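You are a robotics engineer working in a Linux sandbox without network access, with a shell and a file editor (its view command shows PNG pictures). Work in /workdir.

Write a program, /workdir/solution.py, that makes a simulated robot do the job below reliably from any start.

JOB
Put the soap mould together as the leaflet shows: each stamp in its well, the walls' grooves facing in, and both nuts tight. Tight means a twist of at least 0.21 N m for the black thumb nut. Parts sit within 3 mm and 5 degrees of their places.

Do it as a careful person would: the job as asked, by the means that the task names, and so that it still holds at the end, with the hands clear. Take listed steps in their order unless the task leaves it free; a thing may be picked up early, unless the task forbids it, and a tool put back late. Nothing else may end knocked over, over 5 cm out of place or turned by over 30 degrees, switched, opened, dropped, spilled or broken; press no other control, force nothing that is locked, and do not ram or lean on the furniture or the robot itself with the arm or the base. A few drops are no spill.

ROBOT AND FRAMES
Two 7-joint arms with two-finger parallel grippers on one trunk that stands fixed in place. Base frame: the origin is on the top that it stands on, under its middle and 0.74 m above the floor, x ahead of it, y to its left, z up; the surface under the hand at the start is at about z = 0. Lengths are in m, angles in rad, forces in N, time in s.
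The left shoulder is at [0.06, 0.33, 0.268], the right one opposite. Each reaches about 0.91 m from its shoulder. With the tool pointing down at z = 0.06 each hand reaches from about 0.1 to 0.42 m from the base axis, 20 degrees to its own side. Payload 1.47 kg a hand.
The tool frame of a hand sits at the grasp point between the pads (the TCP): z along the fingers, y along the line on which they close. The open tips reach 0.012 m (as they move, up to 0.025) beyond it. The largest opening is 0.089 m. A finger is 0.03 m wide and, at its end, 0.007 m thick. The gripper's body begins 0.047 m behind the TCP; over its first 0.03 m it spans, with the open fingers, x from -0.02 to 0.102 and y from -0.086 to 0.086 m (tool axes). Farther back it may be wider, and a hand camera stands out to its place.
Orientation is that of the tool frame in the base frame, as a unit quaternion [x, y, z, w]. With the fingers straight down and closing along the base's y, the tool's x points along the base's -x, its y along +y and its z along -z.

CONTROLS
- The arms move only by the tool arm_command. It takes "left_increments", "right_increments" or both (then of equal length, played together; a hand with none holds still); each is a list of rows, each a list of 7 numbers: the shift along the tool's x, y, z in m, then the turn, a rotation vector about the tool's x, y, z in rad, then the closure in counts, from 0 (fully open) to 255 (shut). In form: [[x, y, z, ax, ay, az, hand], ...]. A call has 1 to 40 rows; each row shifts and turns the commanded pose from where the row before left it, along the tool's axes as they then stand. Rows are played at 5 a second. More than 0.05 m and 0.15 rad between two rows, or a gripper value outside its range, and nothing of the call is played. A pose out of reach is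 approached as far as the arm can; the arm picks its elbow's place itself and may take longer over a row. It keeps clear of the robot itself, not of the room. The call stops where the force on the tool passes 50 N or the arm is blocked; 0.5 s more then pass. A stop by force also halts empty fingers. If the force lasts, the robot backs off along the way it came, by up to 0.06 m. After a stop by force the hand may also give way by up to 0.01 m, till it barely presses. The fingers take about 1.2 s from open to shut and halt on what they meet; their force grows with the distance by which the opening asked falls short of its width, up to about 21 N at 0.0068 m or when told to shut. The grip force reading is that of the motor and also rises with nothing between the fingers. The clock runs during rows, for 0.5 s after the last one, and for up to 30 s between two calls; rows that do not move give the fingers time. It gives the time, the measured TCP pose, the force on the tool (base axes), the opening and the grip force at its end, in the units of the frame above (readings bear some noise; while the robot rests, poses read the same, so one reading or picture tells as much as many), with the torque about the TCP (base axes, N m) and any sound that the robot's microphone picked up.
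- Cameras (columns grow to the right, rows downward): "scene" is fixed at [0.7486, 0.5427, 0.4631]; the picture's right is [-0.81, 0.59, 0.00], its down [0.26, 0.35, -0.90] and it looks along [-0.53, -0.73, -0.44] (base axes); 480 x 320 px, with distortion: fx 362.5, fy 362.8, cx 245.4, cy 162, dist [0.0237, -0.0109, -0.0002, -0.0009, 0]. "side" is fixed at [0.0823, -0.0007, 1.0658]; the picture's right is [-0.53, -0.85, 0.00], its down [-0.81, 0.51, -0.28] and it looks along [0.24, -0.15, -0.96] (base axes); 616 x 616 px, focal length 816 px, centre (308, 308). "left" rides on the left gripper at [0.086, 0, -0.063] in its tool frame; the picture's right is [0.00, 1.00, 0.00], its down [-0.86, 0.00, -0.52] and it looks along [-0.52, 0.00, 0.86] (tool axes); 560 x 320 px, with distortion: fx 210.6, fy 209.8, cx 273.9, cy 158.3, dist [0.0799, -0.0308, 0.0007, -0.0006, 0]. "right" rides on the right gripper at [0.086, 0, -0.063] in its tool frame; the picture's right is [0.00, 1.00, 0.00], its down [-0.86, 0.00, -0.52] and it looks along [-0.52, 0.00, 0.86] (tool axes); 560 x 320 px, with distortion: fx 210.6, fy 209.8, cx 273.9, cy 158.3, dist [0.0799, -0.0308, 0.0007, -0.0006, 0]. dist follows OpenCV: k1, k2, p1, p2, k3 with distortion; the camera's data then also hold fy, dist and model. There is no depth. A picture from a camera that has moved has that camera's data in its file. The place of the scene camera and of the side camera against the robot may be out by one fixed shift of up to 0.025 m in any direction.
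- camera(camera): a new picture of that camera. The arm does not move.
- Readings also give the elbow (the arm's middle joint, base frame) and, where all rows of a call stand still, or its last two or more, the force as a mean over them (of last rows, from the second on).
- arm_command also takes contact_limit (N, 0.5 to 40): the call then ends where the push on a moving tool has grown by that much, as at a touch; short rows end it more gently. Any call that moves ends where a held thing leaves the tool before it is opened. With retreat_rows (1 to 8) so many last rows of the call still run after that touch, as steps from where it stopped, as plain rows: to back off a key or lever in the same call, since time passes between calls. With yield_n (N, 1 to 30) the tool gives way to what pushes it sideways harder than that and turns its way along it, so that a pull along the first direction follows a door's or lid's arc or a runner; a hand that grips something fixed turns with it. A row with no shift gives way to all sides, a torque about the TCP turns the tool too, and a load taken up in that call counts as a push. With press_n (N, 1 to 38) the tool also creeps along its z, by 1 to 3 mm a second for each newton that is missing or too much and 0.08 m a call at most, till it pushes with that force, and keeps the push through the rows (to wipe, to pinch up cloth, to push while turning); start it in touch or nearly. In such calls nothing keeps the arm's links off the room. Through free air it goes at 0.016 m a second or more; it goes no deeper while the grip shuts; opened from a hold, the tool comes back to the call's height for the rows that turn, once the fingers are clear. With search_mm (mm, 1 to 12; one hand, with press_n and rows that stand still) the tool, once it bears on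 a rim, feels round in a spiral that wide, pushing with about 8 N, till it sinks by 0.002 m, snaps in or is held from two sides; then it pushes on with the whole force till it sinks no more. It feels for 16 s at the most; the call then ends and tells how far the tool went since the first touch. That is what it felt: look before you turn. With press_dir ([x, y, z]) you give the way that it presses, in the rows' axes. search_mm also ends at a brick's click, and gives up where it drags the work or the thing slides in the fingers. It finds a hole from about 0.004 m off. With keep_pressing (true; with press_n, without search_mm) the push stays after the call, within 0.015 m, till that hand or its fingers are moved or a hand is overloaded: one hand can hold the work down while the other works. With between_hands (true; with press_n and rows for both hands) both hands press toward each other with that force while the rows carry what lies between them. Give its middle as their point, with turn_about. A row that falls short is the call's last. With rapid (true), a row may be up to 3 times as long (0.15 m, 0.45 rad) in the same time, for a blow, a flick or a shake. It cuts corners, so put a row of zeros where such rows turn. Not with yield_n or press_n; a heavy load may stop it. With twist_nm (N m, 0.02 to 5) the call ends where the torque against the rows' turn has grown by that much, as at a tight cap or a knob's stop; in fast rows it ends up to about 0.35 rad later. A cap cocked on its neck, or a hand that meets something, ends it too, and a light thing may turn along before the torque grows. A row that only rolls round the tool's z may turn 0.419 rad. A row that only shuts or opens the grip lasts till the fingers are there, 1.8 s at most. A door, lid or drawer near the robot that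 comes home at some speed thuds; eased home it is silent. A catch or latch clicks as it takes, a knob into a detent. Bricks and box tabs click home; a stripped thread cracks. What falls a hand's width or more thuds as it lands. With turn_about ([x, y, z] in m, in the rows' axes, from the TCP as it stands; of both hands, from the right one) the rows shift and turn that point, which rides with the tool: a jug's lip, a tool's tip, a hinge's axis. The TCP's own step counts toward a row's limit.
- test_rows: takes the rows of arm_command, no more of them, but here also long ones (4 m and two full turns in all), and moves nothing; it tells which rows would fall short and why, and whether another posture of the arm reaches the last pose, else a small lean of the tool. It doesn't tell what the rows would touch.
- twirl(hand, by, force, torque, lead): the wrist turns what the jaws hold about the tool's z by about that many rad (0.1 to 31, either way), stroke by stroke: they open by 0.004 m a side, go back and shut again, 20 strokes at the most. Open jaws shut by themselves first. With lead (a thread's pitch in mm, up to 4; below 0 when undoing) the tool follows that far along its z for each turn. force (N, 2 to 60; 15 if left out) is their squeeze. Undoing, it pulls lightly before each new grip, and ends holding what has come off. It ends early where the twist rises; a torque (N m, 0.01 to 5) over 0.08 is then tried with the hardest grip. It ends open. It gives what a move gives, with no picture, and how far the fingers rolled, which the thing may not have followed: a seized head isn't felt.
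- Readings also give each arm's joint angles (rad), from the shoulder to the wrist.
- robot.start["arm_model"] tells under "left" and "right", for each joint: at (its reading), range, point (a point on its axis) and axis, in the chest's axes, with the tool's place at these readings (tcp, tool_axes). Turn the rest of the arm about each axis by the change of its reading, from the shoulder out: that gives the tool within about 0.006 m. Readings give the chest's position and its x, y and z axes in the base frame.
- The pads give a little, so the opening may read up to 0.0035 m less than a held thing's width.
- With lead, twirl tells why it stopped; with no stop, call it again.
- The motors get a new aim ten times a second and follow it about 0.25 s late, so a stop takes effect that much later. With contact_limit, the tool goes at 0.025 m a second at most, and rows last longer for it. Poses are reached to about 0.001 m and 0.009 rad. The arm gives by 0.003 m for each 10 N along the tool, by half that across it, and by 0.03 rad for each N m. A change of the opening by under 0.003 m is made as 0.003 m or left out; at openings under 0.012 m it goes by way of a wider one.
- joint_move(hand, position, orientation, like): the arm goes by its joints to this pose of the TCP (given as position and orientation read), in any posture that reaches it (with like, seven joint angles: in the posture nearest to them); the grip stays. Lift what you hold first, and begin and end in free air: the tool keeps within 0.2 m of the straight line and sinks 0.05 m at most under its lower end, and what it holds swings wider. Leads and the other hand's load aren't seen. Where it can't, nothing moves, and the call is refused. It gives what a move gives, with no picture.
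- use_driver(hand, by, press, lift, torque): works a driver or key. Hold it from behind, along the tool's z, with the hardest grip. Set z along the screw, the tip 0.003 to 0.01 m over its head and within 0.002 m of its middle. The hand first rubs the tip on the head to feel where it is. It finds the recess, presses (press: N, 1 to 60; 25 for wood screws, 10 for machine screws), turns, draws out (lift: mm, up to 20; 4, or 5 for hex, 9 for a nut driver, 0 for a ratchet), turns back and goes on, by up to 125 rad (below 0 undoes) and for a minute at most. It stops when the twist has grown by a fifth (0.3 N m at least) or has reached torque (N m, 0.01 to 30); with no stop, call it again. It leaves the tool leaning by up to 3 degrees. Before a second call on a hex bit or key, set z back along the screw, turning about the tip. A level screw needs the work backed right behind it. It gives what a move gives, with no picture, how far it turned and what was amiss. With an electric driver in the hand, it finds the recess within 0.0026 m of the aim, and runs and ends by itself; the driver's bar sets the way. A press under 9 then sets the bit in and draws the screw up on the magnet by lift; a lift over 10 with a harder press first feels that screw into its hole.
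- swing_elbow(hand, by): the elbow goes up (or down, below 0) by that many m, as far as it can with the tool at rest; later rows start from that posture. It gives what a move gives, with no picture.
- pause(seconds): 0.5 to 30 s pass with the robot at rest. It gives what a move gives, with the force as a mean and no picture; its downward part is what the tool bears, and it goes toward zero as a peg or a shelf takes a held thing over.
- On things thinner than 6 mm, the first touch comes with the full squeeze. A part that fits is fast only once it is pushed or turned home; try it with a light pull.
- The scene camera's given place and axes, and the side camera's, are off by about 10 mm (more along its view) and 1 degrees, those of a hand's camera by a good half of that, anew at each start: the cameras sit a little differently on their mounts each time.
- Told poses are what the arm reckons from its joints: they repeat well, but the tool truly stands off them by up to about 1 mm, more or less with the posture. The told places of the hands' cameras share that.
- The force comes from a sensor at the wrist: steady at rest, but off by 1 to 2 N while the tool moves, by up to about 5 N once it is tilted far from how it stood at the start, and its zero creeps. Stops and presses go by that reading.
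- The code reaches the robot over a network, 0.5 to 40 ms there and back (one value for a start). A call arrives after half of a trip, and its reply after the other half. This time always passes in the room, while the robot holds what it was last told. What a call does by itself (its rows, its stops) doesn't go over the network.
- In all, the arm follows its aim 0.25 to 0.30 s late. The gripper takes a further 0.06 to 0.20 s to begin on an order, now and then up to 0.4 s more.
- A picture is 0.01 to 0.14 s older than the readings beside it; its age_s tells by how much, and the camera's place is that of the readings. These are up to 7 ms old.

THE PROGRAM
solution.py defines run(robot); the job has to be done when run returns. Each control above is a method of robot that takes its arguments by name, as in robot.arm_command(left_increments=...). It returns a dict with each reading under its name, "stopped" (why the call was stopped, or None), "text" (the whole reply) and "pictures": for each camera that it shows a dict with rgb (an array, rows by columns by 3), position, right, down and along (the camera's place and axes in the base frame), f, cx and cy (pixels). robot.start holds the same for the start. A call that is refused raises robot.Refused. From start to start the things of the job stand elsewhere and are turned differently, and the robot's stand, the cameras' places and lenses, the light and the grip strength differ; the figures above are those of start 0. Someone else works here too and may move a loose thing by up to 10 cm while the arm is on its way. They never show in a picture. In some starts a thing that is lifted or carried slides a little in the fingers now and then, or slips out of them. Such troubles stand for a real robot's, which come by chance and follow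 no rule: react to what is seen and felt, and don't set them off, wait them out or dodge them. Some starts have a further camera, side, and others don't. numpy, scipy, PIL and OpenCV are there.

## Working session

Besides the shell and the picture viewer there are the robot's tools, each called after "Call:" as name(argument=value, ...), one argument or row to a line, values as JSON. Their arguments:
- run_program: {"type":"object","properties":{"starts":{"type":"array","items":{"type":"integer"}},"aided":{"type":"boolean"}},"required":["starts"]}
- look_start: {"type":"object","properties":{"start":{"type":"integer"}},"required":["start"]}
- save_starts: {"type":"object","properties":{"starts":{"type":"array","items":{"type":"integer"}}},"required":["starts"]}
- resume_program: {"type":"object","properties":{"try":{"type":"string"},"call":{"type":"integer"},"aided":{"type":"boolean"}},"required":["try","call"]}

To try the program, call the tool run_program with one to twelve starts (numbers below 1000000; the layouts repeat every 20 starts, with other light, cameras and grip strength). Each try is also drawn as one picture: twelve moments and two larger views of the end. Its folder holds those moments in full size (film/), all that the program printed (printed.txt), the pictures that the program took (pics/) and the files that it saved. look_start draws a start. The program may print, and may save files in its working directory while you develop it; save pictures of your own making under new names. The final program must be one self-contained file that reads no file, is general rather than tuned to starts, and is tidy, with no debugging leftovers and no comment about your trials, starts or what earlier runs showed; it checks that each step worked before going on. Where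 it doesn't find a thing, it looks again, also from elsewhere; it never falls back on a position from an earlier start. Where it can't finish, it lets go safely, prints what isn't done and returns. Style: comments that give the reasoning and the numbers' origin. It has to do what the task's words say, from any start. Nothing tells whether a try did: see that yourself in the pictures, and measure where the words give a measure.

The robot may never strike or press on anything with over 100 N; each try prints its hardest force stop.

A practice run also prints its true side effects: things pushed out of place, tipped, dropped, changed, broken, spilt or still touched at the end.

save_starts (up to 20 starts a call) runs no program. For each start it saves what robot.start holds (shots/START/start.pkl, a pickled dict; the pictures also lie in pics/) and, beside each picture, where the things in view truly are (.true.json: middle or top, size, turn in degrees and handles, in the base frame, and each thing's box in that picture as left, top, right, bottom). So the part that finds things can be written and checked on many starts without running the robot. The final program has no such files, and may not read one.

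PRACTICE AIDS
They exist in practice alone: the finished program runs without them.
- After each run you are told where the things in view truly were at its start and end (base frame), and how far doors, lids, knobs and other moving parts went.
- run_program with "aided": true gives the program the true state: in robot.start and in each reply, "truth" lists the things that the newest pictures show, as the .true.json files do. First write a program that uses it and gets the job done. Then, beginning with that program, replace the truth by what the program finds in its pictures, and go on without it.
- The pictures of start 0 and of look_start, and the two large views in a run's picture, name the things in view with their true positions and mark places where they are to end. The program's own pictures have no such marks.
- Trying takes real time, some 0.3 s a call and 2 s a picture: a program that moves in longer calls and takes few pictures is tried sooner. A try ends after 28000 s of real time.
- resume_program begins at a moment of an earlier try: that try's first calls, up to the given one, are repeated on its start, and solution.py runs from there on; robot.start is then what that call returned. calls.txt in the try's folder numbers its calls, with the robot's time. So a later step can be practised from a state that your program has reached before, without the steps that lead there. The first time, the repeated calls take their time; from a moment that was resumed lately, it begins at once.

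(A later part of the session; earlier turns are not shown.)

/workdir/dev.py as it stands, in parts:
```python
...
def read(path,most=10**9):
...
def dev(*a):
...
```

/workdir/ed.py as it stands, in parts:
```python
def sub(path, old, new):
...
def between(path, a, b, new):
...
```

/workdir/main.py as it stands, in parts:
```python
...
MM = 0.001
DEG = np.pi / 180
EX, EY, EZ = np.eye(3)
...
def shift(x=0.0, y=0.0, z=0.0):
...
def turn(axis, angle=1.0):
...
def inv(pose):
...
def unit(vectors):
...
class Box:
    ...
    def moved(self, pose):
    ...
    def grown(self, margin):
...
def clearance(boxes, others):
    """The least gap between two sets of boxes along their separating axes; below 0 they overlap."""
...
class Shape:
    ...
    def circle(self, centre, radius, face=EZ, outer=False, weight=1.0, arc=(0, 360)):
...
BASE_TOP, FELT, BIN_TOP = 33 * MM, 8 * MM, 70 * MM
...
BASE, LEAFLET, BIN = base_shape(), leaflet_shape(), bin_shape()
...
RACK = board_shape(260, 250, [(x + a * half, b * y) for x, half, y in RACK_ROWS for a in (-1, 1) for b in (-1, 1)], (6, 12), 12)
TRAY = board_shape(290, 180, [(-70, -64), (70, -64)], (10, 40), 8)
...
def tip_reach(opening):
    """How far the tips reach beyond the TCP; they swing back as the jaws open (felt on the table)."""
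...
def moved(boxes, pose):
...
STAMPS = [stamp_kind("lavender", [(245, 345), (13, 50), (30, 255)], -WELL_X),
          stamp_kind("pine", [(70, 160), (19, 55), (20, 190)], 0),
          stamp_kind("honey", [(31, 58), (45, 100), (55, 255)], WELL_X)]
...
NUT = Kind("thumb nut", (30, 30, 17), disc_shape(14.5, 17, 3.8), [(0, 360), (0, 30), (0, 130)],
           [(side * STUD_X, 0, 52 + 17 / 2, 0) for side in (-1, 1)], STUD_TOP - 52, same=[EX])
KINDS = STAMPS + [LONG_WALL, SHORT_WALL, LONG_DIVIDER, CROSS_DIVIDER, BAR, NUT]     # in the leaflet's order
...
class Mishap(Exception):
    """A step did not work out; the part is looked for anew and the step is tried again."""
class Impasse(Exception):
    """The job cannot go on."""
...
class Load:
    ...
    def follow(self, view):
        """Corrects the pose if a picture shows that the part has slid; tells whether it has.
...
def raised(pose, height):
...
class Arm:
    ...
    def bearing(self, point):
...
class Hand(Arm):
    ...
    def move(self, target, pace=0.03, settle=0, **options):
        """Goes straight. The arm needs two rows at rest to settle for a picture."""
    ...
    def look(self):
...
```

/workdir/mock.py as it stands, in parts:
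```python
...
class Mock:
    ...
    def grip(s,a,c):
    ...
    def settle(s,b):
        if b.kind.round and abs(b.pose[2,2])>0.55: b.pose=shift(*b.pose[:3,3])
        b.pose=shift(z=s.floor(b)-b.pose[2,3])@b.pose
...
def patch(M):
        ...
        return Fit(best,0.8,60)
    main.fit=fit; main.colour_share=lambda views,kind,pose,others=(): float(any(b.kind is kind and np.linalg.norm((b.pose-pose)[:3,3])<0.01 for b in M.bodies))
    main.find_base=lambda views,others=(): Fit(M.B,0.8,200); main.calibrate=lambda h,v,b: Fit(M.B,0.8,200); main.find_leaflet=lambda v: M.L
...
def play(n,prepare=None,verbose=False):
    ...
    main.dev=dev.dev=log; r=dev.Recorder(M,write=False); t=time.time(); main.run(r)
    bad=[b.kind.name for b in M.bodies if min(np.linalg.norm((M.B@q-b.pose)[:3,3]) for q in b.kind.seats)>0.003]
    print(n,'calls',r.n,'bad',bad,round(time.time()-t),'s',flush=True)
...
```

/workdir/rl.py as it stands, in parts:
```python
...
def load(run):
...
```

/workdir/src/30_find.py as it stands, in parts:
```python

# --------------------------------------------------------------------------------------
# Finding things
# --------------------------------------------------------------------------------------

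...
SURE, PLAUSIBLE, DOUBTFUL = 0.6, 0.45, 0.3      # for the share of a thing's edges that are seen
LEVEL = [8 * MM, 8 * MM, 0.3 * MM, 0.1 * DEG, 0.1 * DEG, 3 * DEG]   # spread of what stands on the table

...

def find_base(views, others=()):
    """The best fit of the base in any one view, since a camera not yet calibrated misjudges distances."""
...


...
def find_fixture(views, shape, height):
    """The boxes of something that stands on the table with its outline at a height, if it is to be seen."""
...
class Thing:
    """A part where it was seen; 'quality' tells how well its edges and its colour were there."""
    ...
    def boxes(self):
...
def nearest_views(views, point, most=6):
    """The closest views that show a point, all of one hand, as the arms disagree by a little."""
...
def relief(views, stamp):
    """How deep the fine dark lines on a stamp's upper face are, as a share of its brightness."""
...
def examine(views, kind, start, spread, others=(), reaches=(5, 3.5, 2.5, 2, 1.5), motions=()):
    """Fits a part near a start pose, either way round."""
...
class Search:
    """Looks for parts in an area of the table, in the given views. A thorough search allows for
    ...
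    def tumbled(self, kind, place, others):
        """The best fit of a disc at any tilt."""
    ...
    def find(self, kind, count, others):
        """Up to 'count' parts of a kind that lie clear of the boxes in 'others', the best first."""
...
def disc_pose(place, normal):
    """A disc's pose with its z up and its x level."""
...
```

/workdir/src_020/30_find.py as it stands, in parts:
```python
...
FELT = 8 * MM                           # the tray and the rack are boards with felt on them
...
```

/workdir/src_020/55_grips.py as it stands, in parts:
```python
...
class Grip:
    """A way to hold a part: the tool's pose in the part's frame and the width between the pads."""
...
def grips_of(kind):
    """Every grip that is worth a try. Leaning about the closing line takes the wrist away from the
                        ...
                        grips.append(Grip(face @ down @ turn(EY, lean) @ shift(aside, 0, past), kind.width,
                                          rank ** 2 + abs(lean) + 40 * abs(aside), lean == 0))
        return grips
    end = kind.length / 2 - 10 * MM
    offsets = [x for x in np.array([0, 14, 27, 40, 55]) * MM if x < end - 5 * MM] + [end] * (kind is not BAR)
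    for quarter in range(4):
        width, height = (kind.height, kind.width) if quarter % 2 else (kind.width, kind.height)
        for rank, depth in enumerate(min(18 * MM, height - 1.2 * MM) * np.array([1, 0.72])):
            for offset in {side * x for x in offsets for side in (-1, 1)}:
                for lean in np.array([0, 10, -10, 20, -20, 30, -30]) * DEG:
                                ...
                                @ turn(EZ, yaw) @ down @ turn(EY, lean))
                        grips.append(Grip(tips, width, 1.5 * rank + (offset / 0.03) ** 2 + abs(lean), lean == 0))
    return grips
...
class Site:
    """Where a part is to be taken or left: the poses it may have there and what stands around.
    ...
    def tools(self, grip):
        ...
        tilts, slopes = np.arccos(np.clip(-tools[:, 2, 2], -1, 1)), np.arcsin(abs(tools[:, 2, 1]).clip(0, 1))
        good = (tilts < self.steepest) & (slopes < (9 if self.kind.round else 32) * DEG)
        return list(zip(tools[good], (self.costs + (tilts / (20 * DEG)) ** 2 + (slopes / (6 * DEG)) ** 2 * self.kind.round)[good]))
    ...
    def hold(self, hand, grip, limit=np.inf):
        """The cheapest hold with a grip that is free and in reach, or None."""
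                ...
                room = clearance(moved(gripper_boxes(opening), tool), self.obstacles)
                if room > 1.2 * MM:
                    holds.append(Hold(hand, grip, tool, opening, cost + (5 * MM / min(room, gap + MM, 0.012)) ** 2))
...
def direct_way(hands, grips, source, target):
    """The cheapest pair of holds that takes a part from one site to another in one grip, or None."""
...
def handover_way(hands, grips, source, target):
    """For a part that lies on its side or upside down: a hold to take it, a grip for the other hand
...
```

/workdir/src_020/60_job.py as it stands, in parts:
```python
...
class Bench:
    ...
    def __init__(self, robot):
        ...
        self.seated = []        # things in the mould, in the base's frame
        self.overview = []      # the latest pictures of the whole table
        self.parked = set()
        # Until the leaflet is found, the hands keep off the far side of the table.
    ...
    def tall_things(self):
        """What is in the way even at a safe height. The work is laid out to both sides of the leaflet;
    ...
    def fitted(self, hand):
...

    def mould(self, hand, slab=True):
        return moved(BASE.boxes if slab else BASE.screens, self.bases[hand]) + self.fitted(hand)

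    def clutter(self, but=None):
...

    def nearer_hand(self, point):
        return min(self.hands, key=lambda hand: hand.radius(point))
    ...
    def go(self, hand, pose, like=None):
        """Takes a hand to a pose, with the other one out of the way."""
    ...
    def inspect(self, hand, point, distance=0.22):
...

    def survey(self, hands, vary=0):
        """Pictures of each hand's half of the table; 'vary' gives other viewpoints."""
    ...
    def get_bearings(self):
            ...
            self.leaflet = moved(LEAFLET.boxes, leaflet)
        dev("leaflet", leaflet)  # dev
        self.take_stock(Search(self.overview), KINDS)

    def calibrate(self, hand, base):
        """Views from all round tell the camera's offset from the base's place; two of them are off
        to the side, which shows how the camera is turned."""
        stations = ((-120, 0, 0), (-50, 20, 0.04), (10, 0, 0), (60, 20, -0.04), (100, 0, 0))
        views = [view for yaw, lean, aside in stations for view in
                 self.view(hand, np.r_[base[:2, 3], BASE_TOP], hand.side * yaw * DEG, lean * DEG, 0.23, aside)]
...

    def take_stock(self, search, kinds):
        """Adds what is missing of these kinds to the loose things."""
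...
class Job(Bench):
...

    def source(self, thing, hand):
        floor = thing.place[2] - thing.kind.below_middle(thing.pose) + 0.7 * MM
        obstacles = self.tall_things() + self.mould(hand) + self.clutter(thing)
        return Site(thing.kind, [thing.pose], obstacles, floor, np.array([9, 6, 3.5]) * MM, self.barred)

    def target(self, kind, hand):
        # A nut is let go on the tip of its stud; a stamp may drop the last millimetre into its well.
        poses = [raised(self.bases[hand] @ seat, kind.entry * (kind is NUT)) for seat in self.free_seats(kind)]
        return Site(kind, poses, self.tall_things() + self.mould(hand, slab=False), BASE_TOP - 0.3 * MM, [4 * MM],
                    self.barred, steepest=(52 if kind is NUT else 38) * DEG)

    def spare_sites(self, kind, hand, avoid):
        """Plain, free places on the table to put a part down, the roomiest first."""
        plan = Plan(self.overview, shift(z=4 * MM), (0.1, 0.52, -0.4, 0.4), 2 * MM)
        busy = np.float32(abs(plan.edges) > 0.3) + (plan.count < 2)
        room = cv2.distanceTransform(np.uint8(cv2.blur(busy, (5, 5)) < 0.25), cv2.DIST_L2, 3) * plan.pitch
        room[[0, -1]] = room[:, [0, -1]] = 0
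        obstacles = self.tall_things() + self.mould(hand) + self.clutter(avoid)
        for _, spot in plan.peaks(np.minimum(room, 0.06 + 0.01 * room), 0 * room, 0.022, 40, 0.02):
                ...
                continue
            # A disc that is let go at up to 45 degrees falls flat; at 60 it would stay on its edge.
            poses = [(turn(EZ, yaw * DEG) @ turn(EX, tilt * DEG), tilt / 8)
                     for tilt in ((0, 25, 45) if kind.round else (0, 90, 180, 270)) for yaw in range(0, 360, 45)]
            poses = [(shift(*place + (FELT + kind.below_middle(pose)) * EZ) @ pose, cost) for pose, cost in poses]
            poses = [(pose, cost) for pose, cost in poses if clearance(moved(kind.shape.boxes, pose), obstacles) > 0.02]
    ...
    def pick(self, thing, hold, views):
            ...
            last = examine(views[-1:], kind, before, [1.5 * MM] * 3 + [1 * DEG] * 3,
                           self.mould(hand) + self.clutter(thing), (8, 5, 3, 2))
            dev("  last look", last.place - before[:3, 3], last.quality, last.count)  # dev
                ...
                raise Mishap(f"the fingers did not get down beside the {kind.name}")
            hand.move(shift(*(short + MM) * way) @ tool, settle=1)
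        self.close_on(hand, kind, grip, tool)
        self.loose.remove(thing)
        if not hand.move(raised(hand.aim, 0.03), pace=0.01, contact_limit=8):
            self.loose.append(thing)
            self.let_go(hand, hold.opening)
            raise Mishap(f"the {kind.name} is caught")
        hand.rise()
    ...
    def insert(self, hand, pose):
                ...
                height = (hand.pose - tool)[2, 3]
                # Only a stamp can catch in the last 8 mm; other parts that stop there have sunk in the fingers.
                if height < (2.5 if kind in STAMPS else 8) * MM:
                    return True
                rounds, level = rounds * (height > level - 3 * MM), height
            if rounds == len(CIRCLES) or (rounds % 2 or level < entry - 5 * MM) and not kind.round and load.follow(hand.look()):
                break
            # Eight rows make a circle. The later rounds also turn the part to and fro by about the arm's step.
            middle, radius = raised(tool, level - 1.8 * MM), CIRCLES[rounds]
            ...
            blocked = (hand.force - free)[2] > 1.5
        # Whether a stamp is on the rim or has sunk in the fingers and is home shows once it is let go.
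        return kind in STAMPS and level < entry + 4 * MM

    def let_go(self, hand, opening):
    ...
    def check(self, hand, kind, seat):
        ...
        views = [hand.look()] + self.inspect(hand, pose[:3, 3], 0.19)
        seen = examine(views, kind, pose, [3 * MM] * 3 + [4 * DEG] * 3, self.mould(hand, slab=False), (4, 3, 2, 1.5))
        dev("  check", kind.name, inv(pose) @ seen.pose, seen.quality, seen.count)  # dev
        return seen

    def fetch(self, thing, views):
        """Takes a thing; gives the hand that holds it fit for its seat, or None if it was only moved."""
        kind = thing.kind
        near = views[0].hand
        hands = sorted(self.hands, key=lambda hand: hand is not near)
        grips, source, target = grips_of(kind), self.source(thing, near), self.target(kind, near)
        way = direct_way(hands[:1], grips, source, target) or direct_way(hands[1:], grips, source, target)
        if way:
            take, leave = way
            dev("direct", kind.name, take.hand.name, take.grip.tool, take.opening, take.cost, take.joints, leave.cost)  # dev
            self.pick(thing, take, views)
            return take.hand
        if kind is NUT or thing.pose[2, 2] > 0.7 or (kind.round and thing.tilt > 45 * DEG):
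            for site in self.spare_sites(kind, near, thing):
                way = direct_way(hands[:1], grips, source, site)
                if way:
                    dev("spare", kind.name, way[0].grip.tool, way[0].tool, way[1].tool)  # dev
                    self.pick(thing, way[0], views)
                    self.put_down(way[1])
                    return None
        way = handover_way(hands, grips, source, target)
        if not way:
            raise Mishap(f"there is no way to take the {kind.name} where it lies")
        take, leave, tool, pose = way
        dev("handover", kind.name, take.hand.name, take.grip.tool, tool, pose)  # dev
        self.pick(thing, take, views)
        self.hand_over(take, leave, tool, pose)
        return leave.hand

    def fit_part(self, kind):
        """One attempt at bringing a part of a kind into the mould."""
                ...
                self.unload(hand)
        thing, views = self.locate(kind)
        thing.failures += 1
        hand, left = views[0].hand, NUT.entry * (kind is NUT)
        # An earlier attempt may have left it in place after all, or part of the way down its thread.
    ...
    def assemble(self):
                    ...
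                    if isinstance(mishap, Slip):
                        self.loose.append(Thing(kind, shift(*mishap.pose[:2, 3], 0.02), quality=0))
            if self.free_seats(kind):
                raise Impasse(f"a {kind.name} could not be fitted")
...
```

```bash
cd /workdir && export OMP_NUM_THREADS=1 OPENBLAS_NUM_THREADS=1 && python - <<'EOF'
from ed import *
J='60_job.py'
sub(J,'''        self.overview = []      # the latest pictures of the whole table
''','''        self.lost = {}          # for a kind, the place where one of its parts went missing
        self.overview = []      # the latest pictures of the whole table
        self.boards, self.bin = [], []
''')
sub(J,'''    def mould(self, hand, slab=True):
        return moved(BASE.boxes if slab else BASE.screens, self.bases[hand]) + self.fitted(hand)
''','''    def mould(self, hand, wells=False):
        """The base and what is in it. With 'wells' the slab ends at their floors, so that stamps fit in."""
        return moved(BASE.boxes[:-1] if wells else BASE.boxes, self.bases[hand]) + self.fitted(hand)
''')
sub(J,'''    def nearer_hand(self, point):''','''    def solids(self, hand, but=None):
        return self.boards + self.bin + self.mould(hand) + self.clutter(but)

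    def missing(self, kind):
        return len(kind.seats) - sum(thing.kind is kind for thing in self.loose + self.seated)

    def lose(self, thing):
        self.loose.remove(thing)
        self.lost[thing.kind] = thing.place

    def nearer_hand(self, point):''')
sub(J,'''    def survey(self, hands, vary=0):''','''    def circle(self, hand, point):
        """Pictures of a place from all round."""
        return [view for yaw in (120, 40, -40, -120)
                for view in self.view(hand, point, hand.bearing(point) + hand.side * yaw * DEG, 8 * DEG, 0.24)]

    def survey(self, hands, vary=0):''')
sub(J,'''        dev("leaflet", leaflet)  # dev
        self.take_stock(Search(self.overview), KINDS)
''','''        dev("leaflet", leaflet)  # dev
        self.read_overview()

    def read_overview(self, thorough=False):
        self.boards = find_fixture(self.overview, RACK, FELT) + find_fixture(self.overview, TRAY, FELT)
        self.bin = find_fixture(self.overview, BIN, BIN_TOP) or self.bin
        self.take_stock(Search(self.overview, thorough=thorough), KINDS, DOUBTFUL)
''')
between(J,'    def take_stock(','''

# ----------''','''    def take_stock(self, search, kinds, least=PLAUSIBLE):
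        """Adds what is missing of these kinds to the loose things."""
        feet = [box.grown(-0.01) for box in self.columns]
        for kind in filter(self.missing, kinds) if search.views else ():
            others = self.mould(search.views[0].hand, wells=True) + self.leaflet + self.bin + feet + self.clutter()
            found = [thing for thing in search.find(kind, self.missing(kind), others) if thing.quality > least]
            dev("found", kind.name, self.missing(kind), *[x for thing in found for x in (thing.pose, thing.quality)])  # dev
            self.loose += found

    def refresh(self, views, point):
        """Checks the things around a point against new pictures, and looks for those that are gone."""
        gone = []
        for thing in self.loose[:]:
            if np.linalg.norm((thing.place - point)[:2]) < 0.09 + thing.kind.length / 2:
                seen = examine(views, thing.kind, thing.pose, [3 * MM] * 3 + [4 * DEG] * 3,
                               self.mould(views[0].hand, wells=True) + self.clutter(thing), (4, 3, 2, 1.5))
                if seen.quality < SURE: dev("  refresh", thing.kind.name, seen.pose, seen.quality, seen.count)  # dev
                if seen.quality > PLAUSIBLE:
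                    thing.pose, thing.quality = seen.pose, seen.quality
                elif seen.count > 15 or np.allclose(thing.place, point):
                    self.lose(thing)
                    gone.append(thing.kind)
        if gone:
            self.take_stock(Search(views, around(point, gone)), [kind for kind in KINDS if kind in gone])

    def recover(self, kind):
        """Looks from all round at where a part went missing, and then at the mould; gives the last pictures."""
        place, middle, views = self.lost.pop(kind), self.bases[self.hands[0]][:3, 3], []
        for point in (place * [1, 1, 0] + 0.02 * EZ, middle):
            if self.missing(kind):
                views = self.circle(self.nearer_hand(point), point)
                self.take_stock(Search(views, around(point, [kind]), thorough=True), [kind])
        return views

    def measure(self, thing, views, afresh=False):
        """Fits a thing closely. A pose in which it lies square on something is the likelier one."""
        kind, hand, reaches = thing.kind, views[0].hand, (4, 3, 2, 1.5, 1.5)
        others = self.mould(hand, wells=True) + self.clutter(thing)
        free = examine(views, kind, thing.pose, [3 * MM] * 3 + [5 * DEG] * 3, others, reaches)
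        if afresh and kind.round:
            free = max(free, Search(views).tumbled(kind, free.place, others), key=lambda seen: seen.quality)
        if kind.round:
            free.pose = disc_pose(free.place, free.pose[:3, 2])
        under = moved(free.boxes(), shift(z=-0.01))
        floors = {0} | {round(box.top, 4) for box in self.solids(hand, thing) if clearance([box], under) < 0}

        def resting(pose, tilt):
            ways = np.r_[np.c_[pose[:2, :3] * 3 * MM, np.zeros((2, 3))], [np.r_[0, 0, 0, pose[2, :3] * 3 * DEG]]]
            lifts = [floor - Thing(kind, pose).underside for floor in floors]
            return [examine(views, kind, raised(pose, lift), [0.1 * MM] * 3 + [tilt] * 3, others, reaches, ways)
                    for lift in lifts if abs(lift) < 9 * MM]

        square = resting(squared(free.pose), 0.01 * DEG)
        # A disc is too small for its height to be judged well, but it has to rest on something.
        askew = kind.round and resting(free.pose, 3 * DEG) or [free]
        best = max(square + askew, key=lambda seen: seen.quality + 0.04 * (seen in square))
        dev("  measure", kind.name, free.pose, free.quality, "->", best.pose, best.quality)  # dev
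        if kind.round:
            best.pose = disc_pose(best.place, best.pose[:3, 2]) @ turn(EX, np.pi * (thing.pose[2, 2] < -0.5))
        thing.pose, thing.quality = best.pose, best.quality

    def tell_face(self, thing, views):
        """Turns a stamp's pose so that its z is on the side of the motif, as far as that can be seen."""
        if thing.kind in STAMPS:
            plain = relief(views, thing) < PLAIN and relief(self.circle(views[0].hand, thing.place), thing) < PLAIN
            thing.pose = disc_pose(thing.place, thing.pose[:3, 2]) @ turn(EX, np.pi * plain)

    def locate(self, kind):
        """A loose thing of a kind, freshly seen, with the pictures of it."""
        mould = self.mould(self.hands[0])
        for vary in range(4):
            if vary:
                self.overview = self.survey(self.hands, vary - 1)
                self.read_overview(thorough=vary == 3)
            for _ in range(3):
                earlier = self.recover(kind) if kind in self.lost else []
                things = [thing for thing in self.loose if thing.kind is kind]
                if not things:
                    break
                # What lies on the mould is in the way of the rest.
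                thing = min(things, key=lambda thing: (clearance(thing.boxes(), mould) > 2 * MM, thing.failures, thing.place[0]))
                hand, point = self.nearer_hand(thing.place), thing.place.copy()
                views = self.inspect(hand, point) + nearest_views([view for view in earlier if view.hand is hand], point)
                if not views:
                    self.lose(thing)
                    continue
                self.refresh(views, point)
                for thing in self.loose[:]:
                    if thing.kind is kind and np.linalg.norm(thing.place - point) < 0.02:
                        self.measure(thing, views, afresh=True)
                        if thing.quality > PLAUSIBLE:
                            self.tell_face(thing, views)
                            return thing, views
                        self.lose(thing)
        raise Impasse(f"a {kind.name} is nowhere to be seen")
''')
# find helpers
sub('30_find.py','''def find_base(views''','''def squared(pose):
    """The nearest pose that has one of its axes upright."""
    up = pose[2, :3]
    axis = np.sign(up) * (np.arange(3) == abs(up).argmax())
    return pose @ turn(unit(np.cross(axis, up)), np.arccos(min(axis @ up, 1)))


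def around(point, kinds):
    """The area in which a part that was at a point may be now; things get moved by up to 0.1 m."""
    return np.repeat(point[:2], 2) + np.array([-1, 1, -1, 1]) * (0.14 + max(kind.length for kind in kinds) / 2)


def find_base(views''')
sub('30_find.py','''LEVEL = [8''','''PLAIN = 0.017                           # a motif's lines are 3 to 10 % darker, grain under 1 %
LEVEL = [8''')
# job
between(J,'    def source(self','    def spare_sites','''    def source(self, thing, hand):
        # What a thing lies on is no obstacle, as the fingers stay above its underside anyway.
        obstacles = self.tall_things() + [box for box in self.solids(hand, thing) if box.top > thing.underside + 2 * MM]
        return Site(thing.kind, [thing.pose], obstacles, thing.underside + 0.7 * MM, np.array([9, 6, 3.5, 2]) * MM,
                    self.barred, steepest=(42 if thing.kind.round else 50) * DEG)

    def target(self, kind, hand, but=None):
        # A nut is let go on the tip of its stud; a stamp may drop the last millimetre into its well.
        poses = [raised(self.bases[hand] @ seat, kind.entry * (kind is NUT)) for seat in self.free_seats(kind)]
        poses = [pose for pose in poses if clearance(moved(kind.shape.boxes, pose), self.clutter(but)) > 0]
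        if not poses:
            raise Mishap(f"something lies where the {kind.name} belongs")
        obstacles = self.tall_things() + self.mould(hand, wells=True) + self.clutter(but)
        return Site(kind, poses, obstacles, BASE_TOP - 0.3 * MM, [4 * MM], self.barred, steepest=38 * DEG)

''')
sub(J,'(0.1, 0.52, -0.4, 0.4), 2 * MM)','(0.12, 0.52, -0.45, 0.45), 2 * MM)')
sub(J,'obstacles = self.tall_things() + self.mould(hand) + self.clutter(avoid)','obstacles = self.tall_things() + self.solids(hand, avoid)')
sub(J,'''            # A disc that is let go at up to 45 degrees falls flat; at 60 it would stay on its edge.
            poses = [(turn(EZ, yaw * DEG) @ turn(EX, tilt * DEG), tilt / 8)
                     for tilt in ((0, 25, 45) if kind.round else (0, 90, 180, 270)) for yaw in range(0, 360, 45)]
''','''            # A disc that is let go at up to 45 degrees falls flat; from 60 on it stays on its edge.
            tilts = {0: 0, 25: 3, 45: 6, 90: 25, 180: 0} if kind.round else dict.fromkeys((0, 90, 180, 270), 0)
            poses = [(turn(EZ, yaw * DEG) @ turn(EX, tilt * DEG), cost)
                     for tilt, cost in tilts.items() for yaw in range(0, 360, 45)]
''')
sub(J,'''                           self.mould(hand) + self.clutter(thing), (8, 5, 3, 2))''','''                           self.mould(hand, wells=True) + self.clutter(thing), (8, 5, 3, 2))''')
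sub(J,'''            hand.move(shift(*(short + MM) * way) @ tool, settle=1)
''','''            hand.move(shift(*(short + MM) * way) @ tool, settle=1)
        elif clear < 5 * MM:
            # For a thin thing every millimetre counts, so the tips feel for what it lies on. They reach farther as they shut.
            hand.move(shift(*-4 * MM * way) @ tool, pace=MM, contact_limit=2)
            dev("  felt", hand.pose[:3, 3] - tool[:3, 3], hand.force)  # dev
            hand.move(raised(hand.pose, tip_reach(grip.width) - tip_reach(hold.opening)), settle=1)
''')
sub(J,'''                # Only a stamp can catch in the last 8 mm; other parts that stop there have sunk in the fingers.
                if height < (2.5 if kind in STAMPS else 8) * MM:
                    return True
                rounds, level = rounds * (height > level - 3 * MM), height
            if rounds == len(CIRCLES) or (rounds % 2 or level < entry - 5 * MM) and not kind.round and load.follow(hand.look()):
                break
''','''                # There is nothing for a nut to catch on; if it stops early, it has sunk in the fingers.
                if height < (8 if kind is NUT else 2.5) * MM:
                    return True
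                rounds, level = rounds * (height > level - 3 * MM), height
            # Deep in its guides a part has little room, and it may be home already.
            if rounds >= (2 if level < entry - 8 * MM else len(CIRCLES)) + (level > 0.01 and level < entry - 8 * MM) * 3:
                break
            if (rounds % 2 or level < entry - 5 * MM) and not kind.round and load.follow(hand.look()):
                break
''')
sub(J,'''            if rounds >= (2 if level < entry - 8 * MM else len(CIRCLES)) + (level > 0.01 and level < entry - 8 * MM) * 3:
''','''            if rounds >= (2 if level < 0.01 and not kind.round else len(CIRCLES)):
''')
sub(J,'''        # Whether a stamp is on the rim or has sunk in the fingers and is home shows once it is let go.
        return kind in STAMPS and level < entry + 4 * MM
''','''        # Whether a part that got this far is caught, or has sunk in the fingers and is home, shows once it is let go.
        return level < 0.01
''')
sub(J,'''self.mould(hand, slab=False), (4, 3, 2, 1.5))
        dev("  check", kind.name, inv(pose) @ seen.pose, seen.quality, seen.count)  # dev
''','''self.mould(hand, wells=True), (4, 3, 2, 1.5))
        dev("  check", kind.name, inv(pose) @ seen.pose, seen.quality, seen.count)  # dev
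        if seen.quality > DOUBTFUL:
            self.tell_face(seen, views)
''')
between(J,'    def fetch(','    def fit_part','''    def fetch(self, thing, views):
        """Takes a thing; gives the hand that holds it fit for its seat, or None if it was only moved."""
        kind, near = thing.kind, views[0].hand
        hands = sorted(self.hands, key=lambda hand: hand is not near)
        grips, source, target = grips_of(kind), self.source(thing, near), self.target(kind, near, thing)
        way = direct_way(hands[:1], grips, source, target) or direct_way(hands[1:], grips, source, target)
        if way:
            take, leave = way
            dev("direct", kind.name, take.hand.name, take.grip.tool, take.opening, take.cost, take.joints, leave.cost)  # dev
            self.pick(thing, take, views)
            return take.hand
        # A disc on its edge is laid flat first, which also shows which way up it is.
        way = thing.pose[2, 2] < (-0.7 if kind.round else 0.7) and handover_way(hands, grips, source, target)
        if way:
            take, leave, tool, pose = way
            dev("handover", kind.name, take.hand.name, take.grip.tool, tool, pose)  # dev
            self.pick(thing, take, views)
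            self.hand_over(take, leave, tool, pose)
            return leave.hand
        for hand in hands:
            for site in itertools.islice(self.spare_sites(kind, hand, thing), 4):
                way = direct_way([hand], grips, source, site)
                if way:
                    dev("spare", kind.name, way[0].grip.tool, way[0].tool, way[1].tool)  # dev
                    self.pick(thing, way[0], views)
                    self.put_down(way[1])
                    return None
        raise Mishap(f"there is no way to take the {kind.name} where it lies")

''')
sub(J,'''        thing, views = self.locate(kind)
        thing.failures += 1
''','''        # Failing again and again, a thing may lie otherwise than it seemed.
        for thing in [thing for thing in self.loose if thing.kind is kind and thing.failures > 1]:
            self.lose(thing)
        thing, views = self.locate(kind)
        thing.failures += 1
''')
sub(J,'''                        self.loose.append(Thing(kind, shift(*mishap.pose[:2, 3], 0.02), quality=0))
''','''                        self.lost[kind] = mishap.pose[:3, 3]
''')
G='55_grips.py'
sub(G,'''                                          rank ** 2 + abs(lean) + 40 * abs(aside), lean == 0))
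        return grips
''','''                                          rank ** 2 + abs(lean) + 40 * abs(aside), lean == 0))
        # One that stands on its edge in a tight place can also be taken by its faces.
        return grips + [Grip(turn(EX, np.pi / 2) @ shift(z=kind.width / 2 - depth) @ down, kind.height, 1, False)
                        for depth in (0.02, 0.012)]
''')
sub(G,'''        for rank, depth in enumerate(min(18 * MM, height - 1.2 * MM) * np.array([1, 0.72])):
''','''        # The shallowest grip keeps the fingers' ribs out of a narrow gap.
        for rank, depth in enumerate(sorted({min(depth * MM, height - 1.2 * MM) for depth in (18, 13, 7)}, reverse=True)):
''')
sub(G,'''1.5 * rank + (offset''','''1.5 * rank ** 2 + (offset''')
sub(G,'''(slopes < (9 if self.kind.round else 32) * DEG)''','''(slopes < (9 * DEG if self.kind.round else self.steepest))''')
sub(G,'''                if room > 1.2 * MM:''','''                if room > min(1.2 * MM, gap / 2):''')
EOF
sh build.sh; sed -i 's/    main.fit=fit;/    main.find_fixture=lambda views,shape,h: moved(shape.boxes,M.fix[shape]); main.relief=lambda views,t: 0.05*(min(M.bodies,key=lambda b:np.linalg.norm(b.pose[:3,3]-t.place)).pose[2,2]>-0.5)\n    main.fit=fit;/' mock.py
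python - <<'EOF'
s=open('/workdir/mock.py').read()
s=s.replace("s.H={}\n","s.H={}\n        x,y=s.L[0,3]-0.584,s.L[1,3]+0.105; s.fix={RACK:shift(0.34+x,0.195+y,FELT),TRAY:shift(0.35+x,-0.382+y,FELT),BIN:shift(0.31+x,0.42+y,BIN_TOP)}\n",1)
s=s.replace("if b.kind.round and abs(b.pose[2,2])>0.55: b.pose=shift(*b.pose[:3,3])","if b.kind.round and abs(b.pose[2,2])>0.55: b.pose=shift(*b.pose[:3,3])@turn(EX,np.pi*(b.pose[2,2]<0))")
s=s.replace("main.colour_share=lambda views,kind,pose,others=()","main.colour_share=lambda views,kind,pose,others=()")
s=s.replace("for q in b.kind.seats)>0.003]","for q in b.kind.seats)>0.003 or b.kind in STAMPS and b.pose[2,2]<0]")
open('/workdir/mock.py','w').write(s)
EOF
(python mock.py 0 1 2 3 4 5 6 7 8 9 > a.txt 2>&1 & python mock.py 10 11 12 13 14 15 16 17 18 19 > b.txt 2>&1; wait); grep -v "^The mould" a.txt b.txt | cut -c1-200
```

```text
a.txt:0 calls 781 bad [] 18 s
a.txt:1 calls 777 bad [] 18 s
a.txt:2 calls 777 bad [] 14 s
a.txt:3 calls 781 bad [] 22 s
a.txt:4 calls 777 bad [] 16 s
a.txt:5 calls 778 bad [] 15 s
a.txt:6 calls 776 bad [] 10 s
a.txt:   378 handover short wall right <41.0 20.0 -0.0|r-90.0 p0.0 y-180.0> <-14.0 0.0 -27.0|r-0.0 p0.0 y180.0> <360.0 0.0 230.0|r135.0 p-0.0 y0.0>
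a.txt:Trying again: there is no way to take the thumb nut where it lies.
a.txt:   608 MISHAP there is no way to take the thumb nut where it lies 
a.txt:Trying again: there is no way to take the thumb nut where it lies.
a.txt:   707 MISHAP there is no way to take the thumb nut where it lies 
a.txt:Trying again: there is no way to take the thumb nut where it lies.
a.txt:   725 MISHAP there is no way to take the thumb nut where it lies 
a.txt:Trying again: there is no way to take the thumb nut where it lies.
a.txt:   731 MISHAP there is no way to take the thumb nut where it lies 
a.txt:Trying again: there is no way to take the thumb nut where it lies.
a.txt:   749 MISHAP there is no way to take the thumb nut where it lies 
a.txt:Trying again: there is no way to take the thumb nut where it lies.
a.txt:   755 MISHAP there is no way to take the thumb nut where it lies 
a.txt:Trying again: there is no way to take the thumb nut where it lies.
a.txt:   773 MISHAP there is no way to take the thumb nut where it lies 
a.txt:Trying again: there is no way to take the thumb nut where it lies.
a.txt:   779 MISHAP there is no way to take the thumb nut where it lies 
a.txt:Trying again: there is no way to take the thumb nut where it lies.
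a.txt:   797 MISHAP there is no way to take the thumb nut where it lies 
a.txt:Trying again: there is no way to take the thumb nut where it lies.
a.txt:   803 MISHAP there is no way to take the thumb nut where it lies 
a.txt:Trying again: there is no way to take the thumb nut where it lies.
a.txt:   821 MISHAP there is no way to take the thumb nut where it lies 
a.txt:Trying again: there is no way to take the thumb nut where it lies.
a.txt:   827 MISHAP there is no way to take the thumb nut where it lies 
a.txt:Trying again: there is no way to take the thumb nut where it lies.
a.txt:   845 MISHAP there is no way to take the thumb nut where it lies 
a.txt:Trying again: there is no way to take the thumb nut where it lies.
a.txt:   851 MISHAP there is no way to take the thumb nut where it lies 
a.txt:Trying again: there is no way to take the thumb nut where it lies.
a.txt:   869 MISHAP there is no way to take the thumb nut where it lies 
a.txt:Giving up: a thumb nut could not be fitted. Not fitted: 1 x thumb nut.
a.txt:7 calls 870 bad ['thumb nut'] 20 s
a.txt:8 calls 778 bad [] 16 s
a.txt:9 calls 780 bad [] 18 s
b.txt:10 calls 779 bad [] 23 s
b.txt:11 calls 780 bad [] 21 s
b.txt:12 calls 780 bad [] 19 s
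b.txt:13 calls 776 bad [] 10 s
b.txt:14 calls 784 bad [] 21 s
b.txt:15 calls 777 bad [] 15 s
b.txt:   415 handover short wall left <41.0 21.8 -0.0|r90.0 p-0.0 y0.0> <-14.0 -0.0 27.0|r180.0 p-0.0 y180.0> <360.0 0.0 230.0|r45.0 p-0.0 y0.0>
b.txt:16 calls 793 bad [] 19 s
b.txt:17 calls 777 bad [] 13 s
b.txt:Trying again: there is no way to take the thumb nut where it lies.
b.txt:   691 MISHAP there is no way to take the thumb nut where it lies 
b.txt:Trying again: there is no way to take the thumb nut where it lies.
b.txt:   697 MISHAP there is no way to take the thumb nut where it lies 
b.txt:Trying again: there is no way to take the thumb nut where it lies.
b.txt:   717 MISHAP there is no way to take the thumb nut where it lies 
b.txt:Trying again: there is no way to take the thumb nut where it lies.
b.txt:   723 MISHAP there is no way to take the thumb nut where it lies 
b.txt:Trying again: there is no way to take the thumb nut where it lies.
b.txt:   743 MISHAP there is no way to take the thumb nut where it lies 
b.txt:Trying again: there is no way to take the thumb nut where it lies.
b.txt:   749 MISHAP there is no way to take the thumb nut where it lies 
b.txt:Trying again: there is no way to take the thumb nut where it lies.
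b.txt:   769 MISHAP there is no way to take the thumb nut where it lies 
b.txt:Trying again: there is no way to take the thumb nut where it lies.
b.txt:   775 MISHAP there is no way to take the thumb nut where it lies 
b.txt:Trying again: there is no way to take the thumb nut where it lies.
b.txt:   795 MISHAP there is no way to take the thumb nut where it lies 
b.txt:Trying again: there is no way to take the thumb nut where it lies.
b.txt:   801 MISHAP there is no way to take the thumb nut where it lies 
b.txt:Trying again: there is no way to take the thumb nut where it lies.
b.txt:   821 MISHAP there is no way to take the thumb nut where it lies 
b.txt:Trying again: there is no way to take the thumb nut where it lies.
b.txt:   827 MISHAP there is no way to take the thumb nut where it lies 
b.txt:Trying again: there is no way to take the thumb nut where it lies.
b.txt:   847 MISHAP there is no way to take the thumb nut where it lies 
b.txt:Trying again: there is no way to take the thumb nut where it lies.
b.txt:   853 MISHAP there is no way to take the thumb nut where it lies 
b.txt:Trying again: there is no way to take the thumb nut where it lies.
b.txt:   873 MISHAP there is no way to take the thumb nut where it lies 
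b.txt:Giving up: a thumb nut could not be fitted. Not fitted: 1 x thumb nut.
b.txt:18 calls 874 bad ['thumb nut'] 41 s
b.txt:19 calls 776 bad [] 17 s
```

```bash
cd /workdir && export OMP_NUM_THREADS=1 OPENBLAS_NUM_THREADS=1
sed -n '/def spare_sites/,/def hover/p' src/60_job.py; python - <<'EOF'
from truth import truth
for n in (7,18):
    print([t for t in truth(n) if 'nut' in t['name'] or 'base' in t['name']])
EOF
```

```text
    def spare_sites(self, kind, hand, avoid):
        """Plain, free places on the table to put a part down, the roomiest first."""
        plan = Plan(self.overview, shift(z=4 * MM), (0.12, 0.52, -0.45, 0.45), 2 * MM)
        busy = np.float32(abs(plan.edges) > 0.3) + (plan.count < 2)
        room = cv2.distanceTransform(np.uint8(cv2.blur(busy, (5, 5)) < 0.25), cv2.DIST_L2, 3) * plan.pitch
        room[[0, -1]] = room[:, [0, -1]] = 0
        obstacles = self.tall_things() + self.solids(hand, avoid)
        for _, spot in plan.peaks(np.minimum(room, 0.06 + 0.01 * room), 0 * room, 0.022, 40, 0.02):
            place = spot[:3, 3] * [1, 1, 0]
            if not 0.27 < hand.radius(place) < 0.55 or avoid and np.linalg.norm(place - avoid.place) < 0.04:
                continue
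            # A disc that is let go at up to 45 degrees falls flat; from 60 on it stays on its edge.
            tilts = {0: 0, 25: 3, 45: 6, 90: 25, 180: 0} if kind.round else dict.fromkeys((0, 90, 180, 270), 0)
            poses = [(turn(EZ, yaw * DEG) @ turn(EX, tilt * DEG), cost)
                     for tilt, cost in tilts.items() for yaw in range(0, 360, 45)]
            poses = [(shift(*place + (FELT + kind.below_middle(pose)) * EZ) @ pose, cost) for pose, cost in poses]
            poses = [(pose, cost) for pose, cost in poses if clearance(moved(kind.shape.boxes, pose), obstacles) > 0.02]
            if poses:
                yield Site(kind, [pose for pose, _ in poses], obstacles, FELT + MM, [8 * MM], self.barred,
                           [cost for _, cost in poses])

    def hover(self, hold, tool):
[{'name': 'black thumb nut', 'centre': [0.255, -0.264, 0.015], 'size': [0.03, 0.03, 0.017], 'yaw': 173.0, 'tilt': 90, 'foot_top_z': [-0.004, 0.033], 'box': [12, -9, 39, 5]}, {'name': 'soap mould base', 'centre': [0.323, -0.114, 0.047], 'size': [0.296, 0.152, 0.093], 'yaw': 12.0, 'tilt': 0, 'foot_top_z': [0.0, 0.093], 'box': [52, -10, 223, 140]}]
[{'name': 'black thumb nut', 'centre': [0.203, -0.23, 0.013], 'size': [0.03, 0.03, 0.017], 'yaw': 172.0, 'tilt': 48, 'foot_top_z': [-0.006, 0.032]}, {'name': 'soap mould base', 'centre': [0.305, -0.06, 0.047], 'size': [0.296, 0.152, 0.093], 'yaw': -90.0, 'tilt': 0, 'foot_top_z': [0.0, 0.093], 'box': [70, -10, 291, 89]}]
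```

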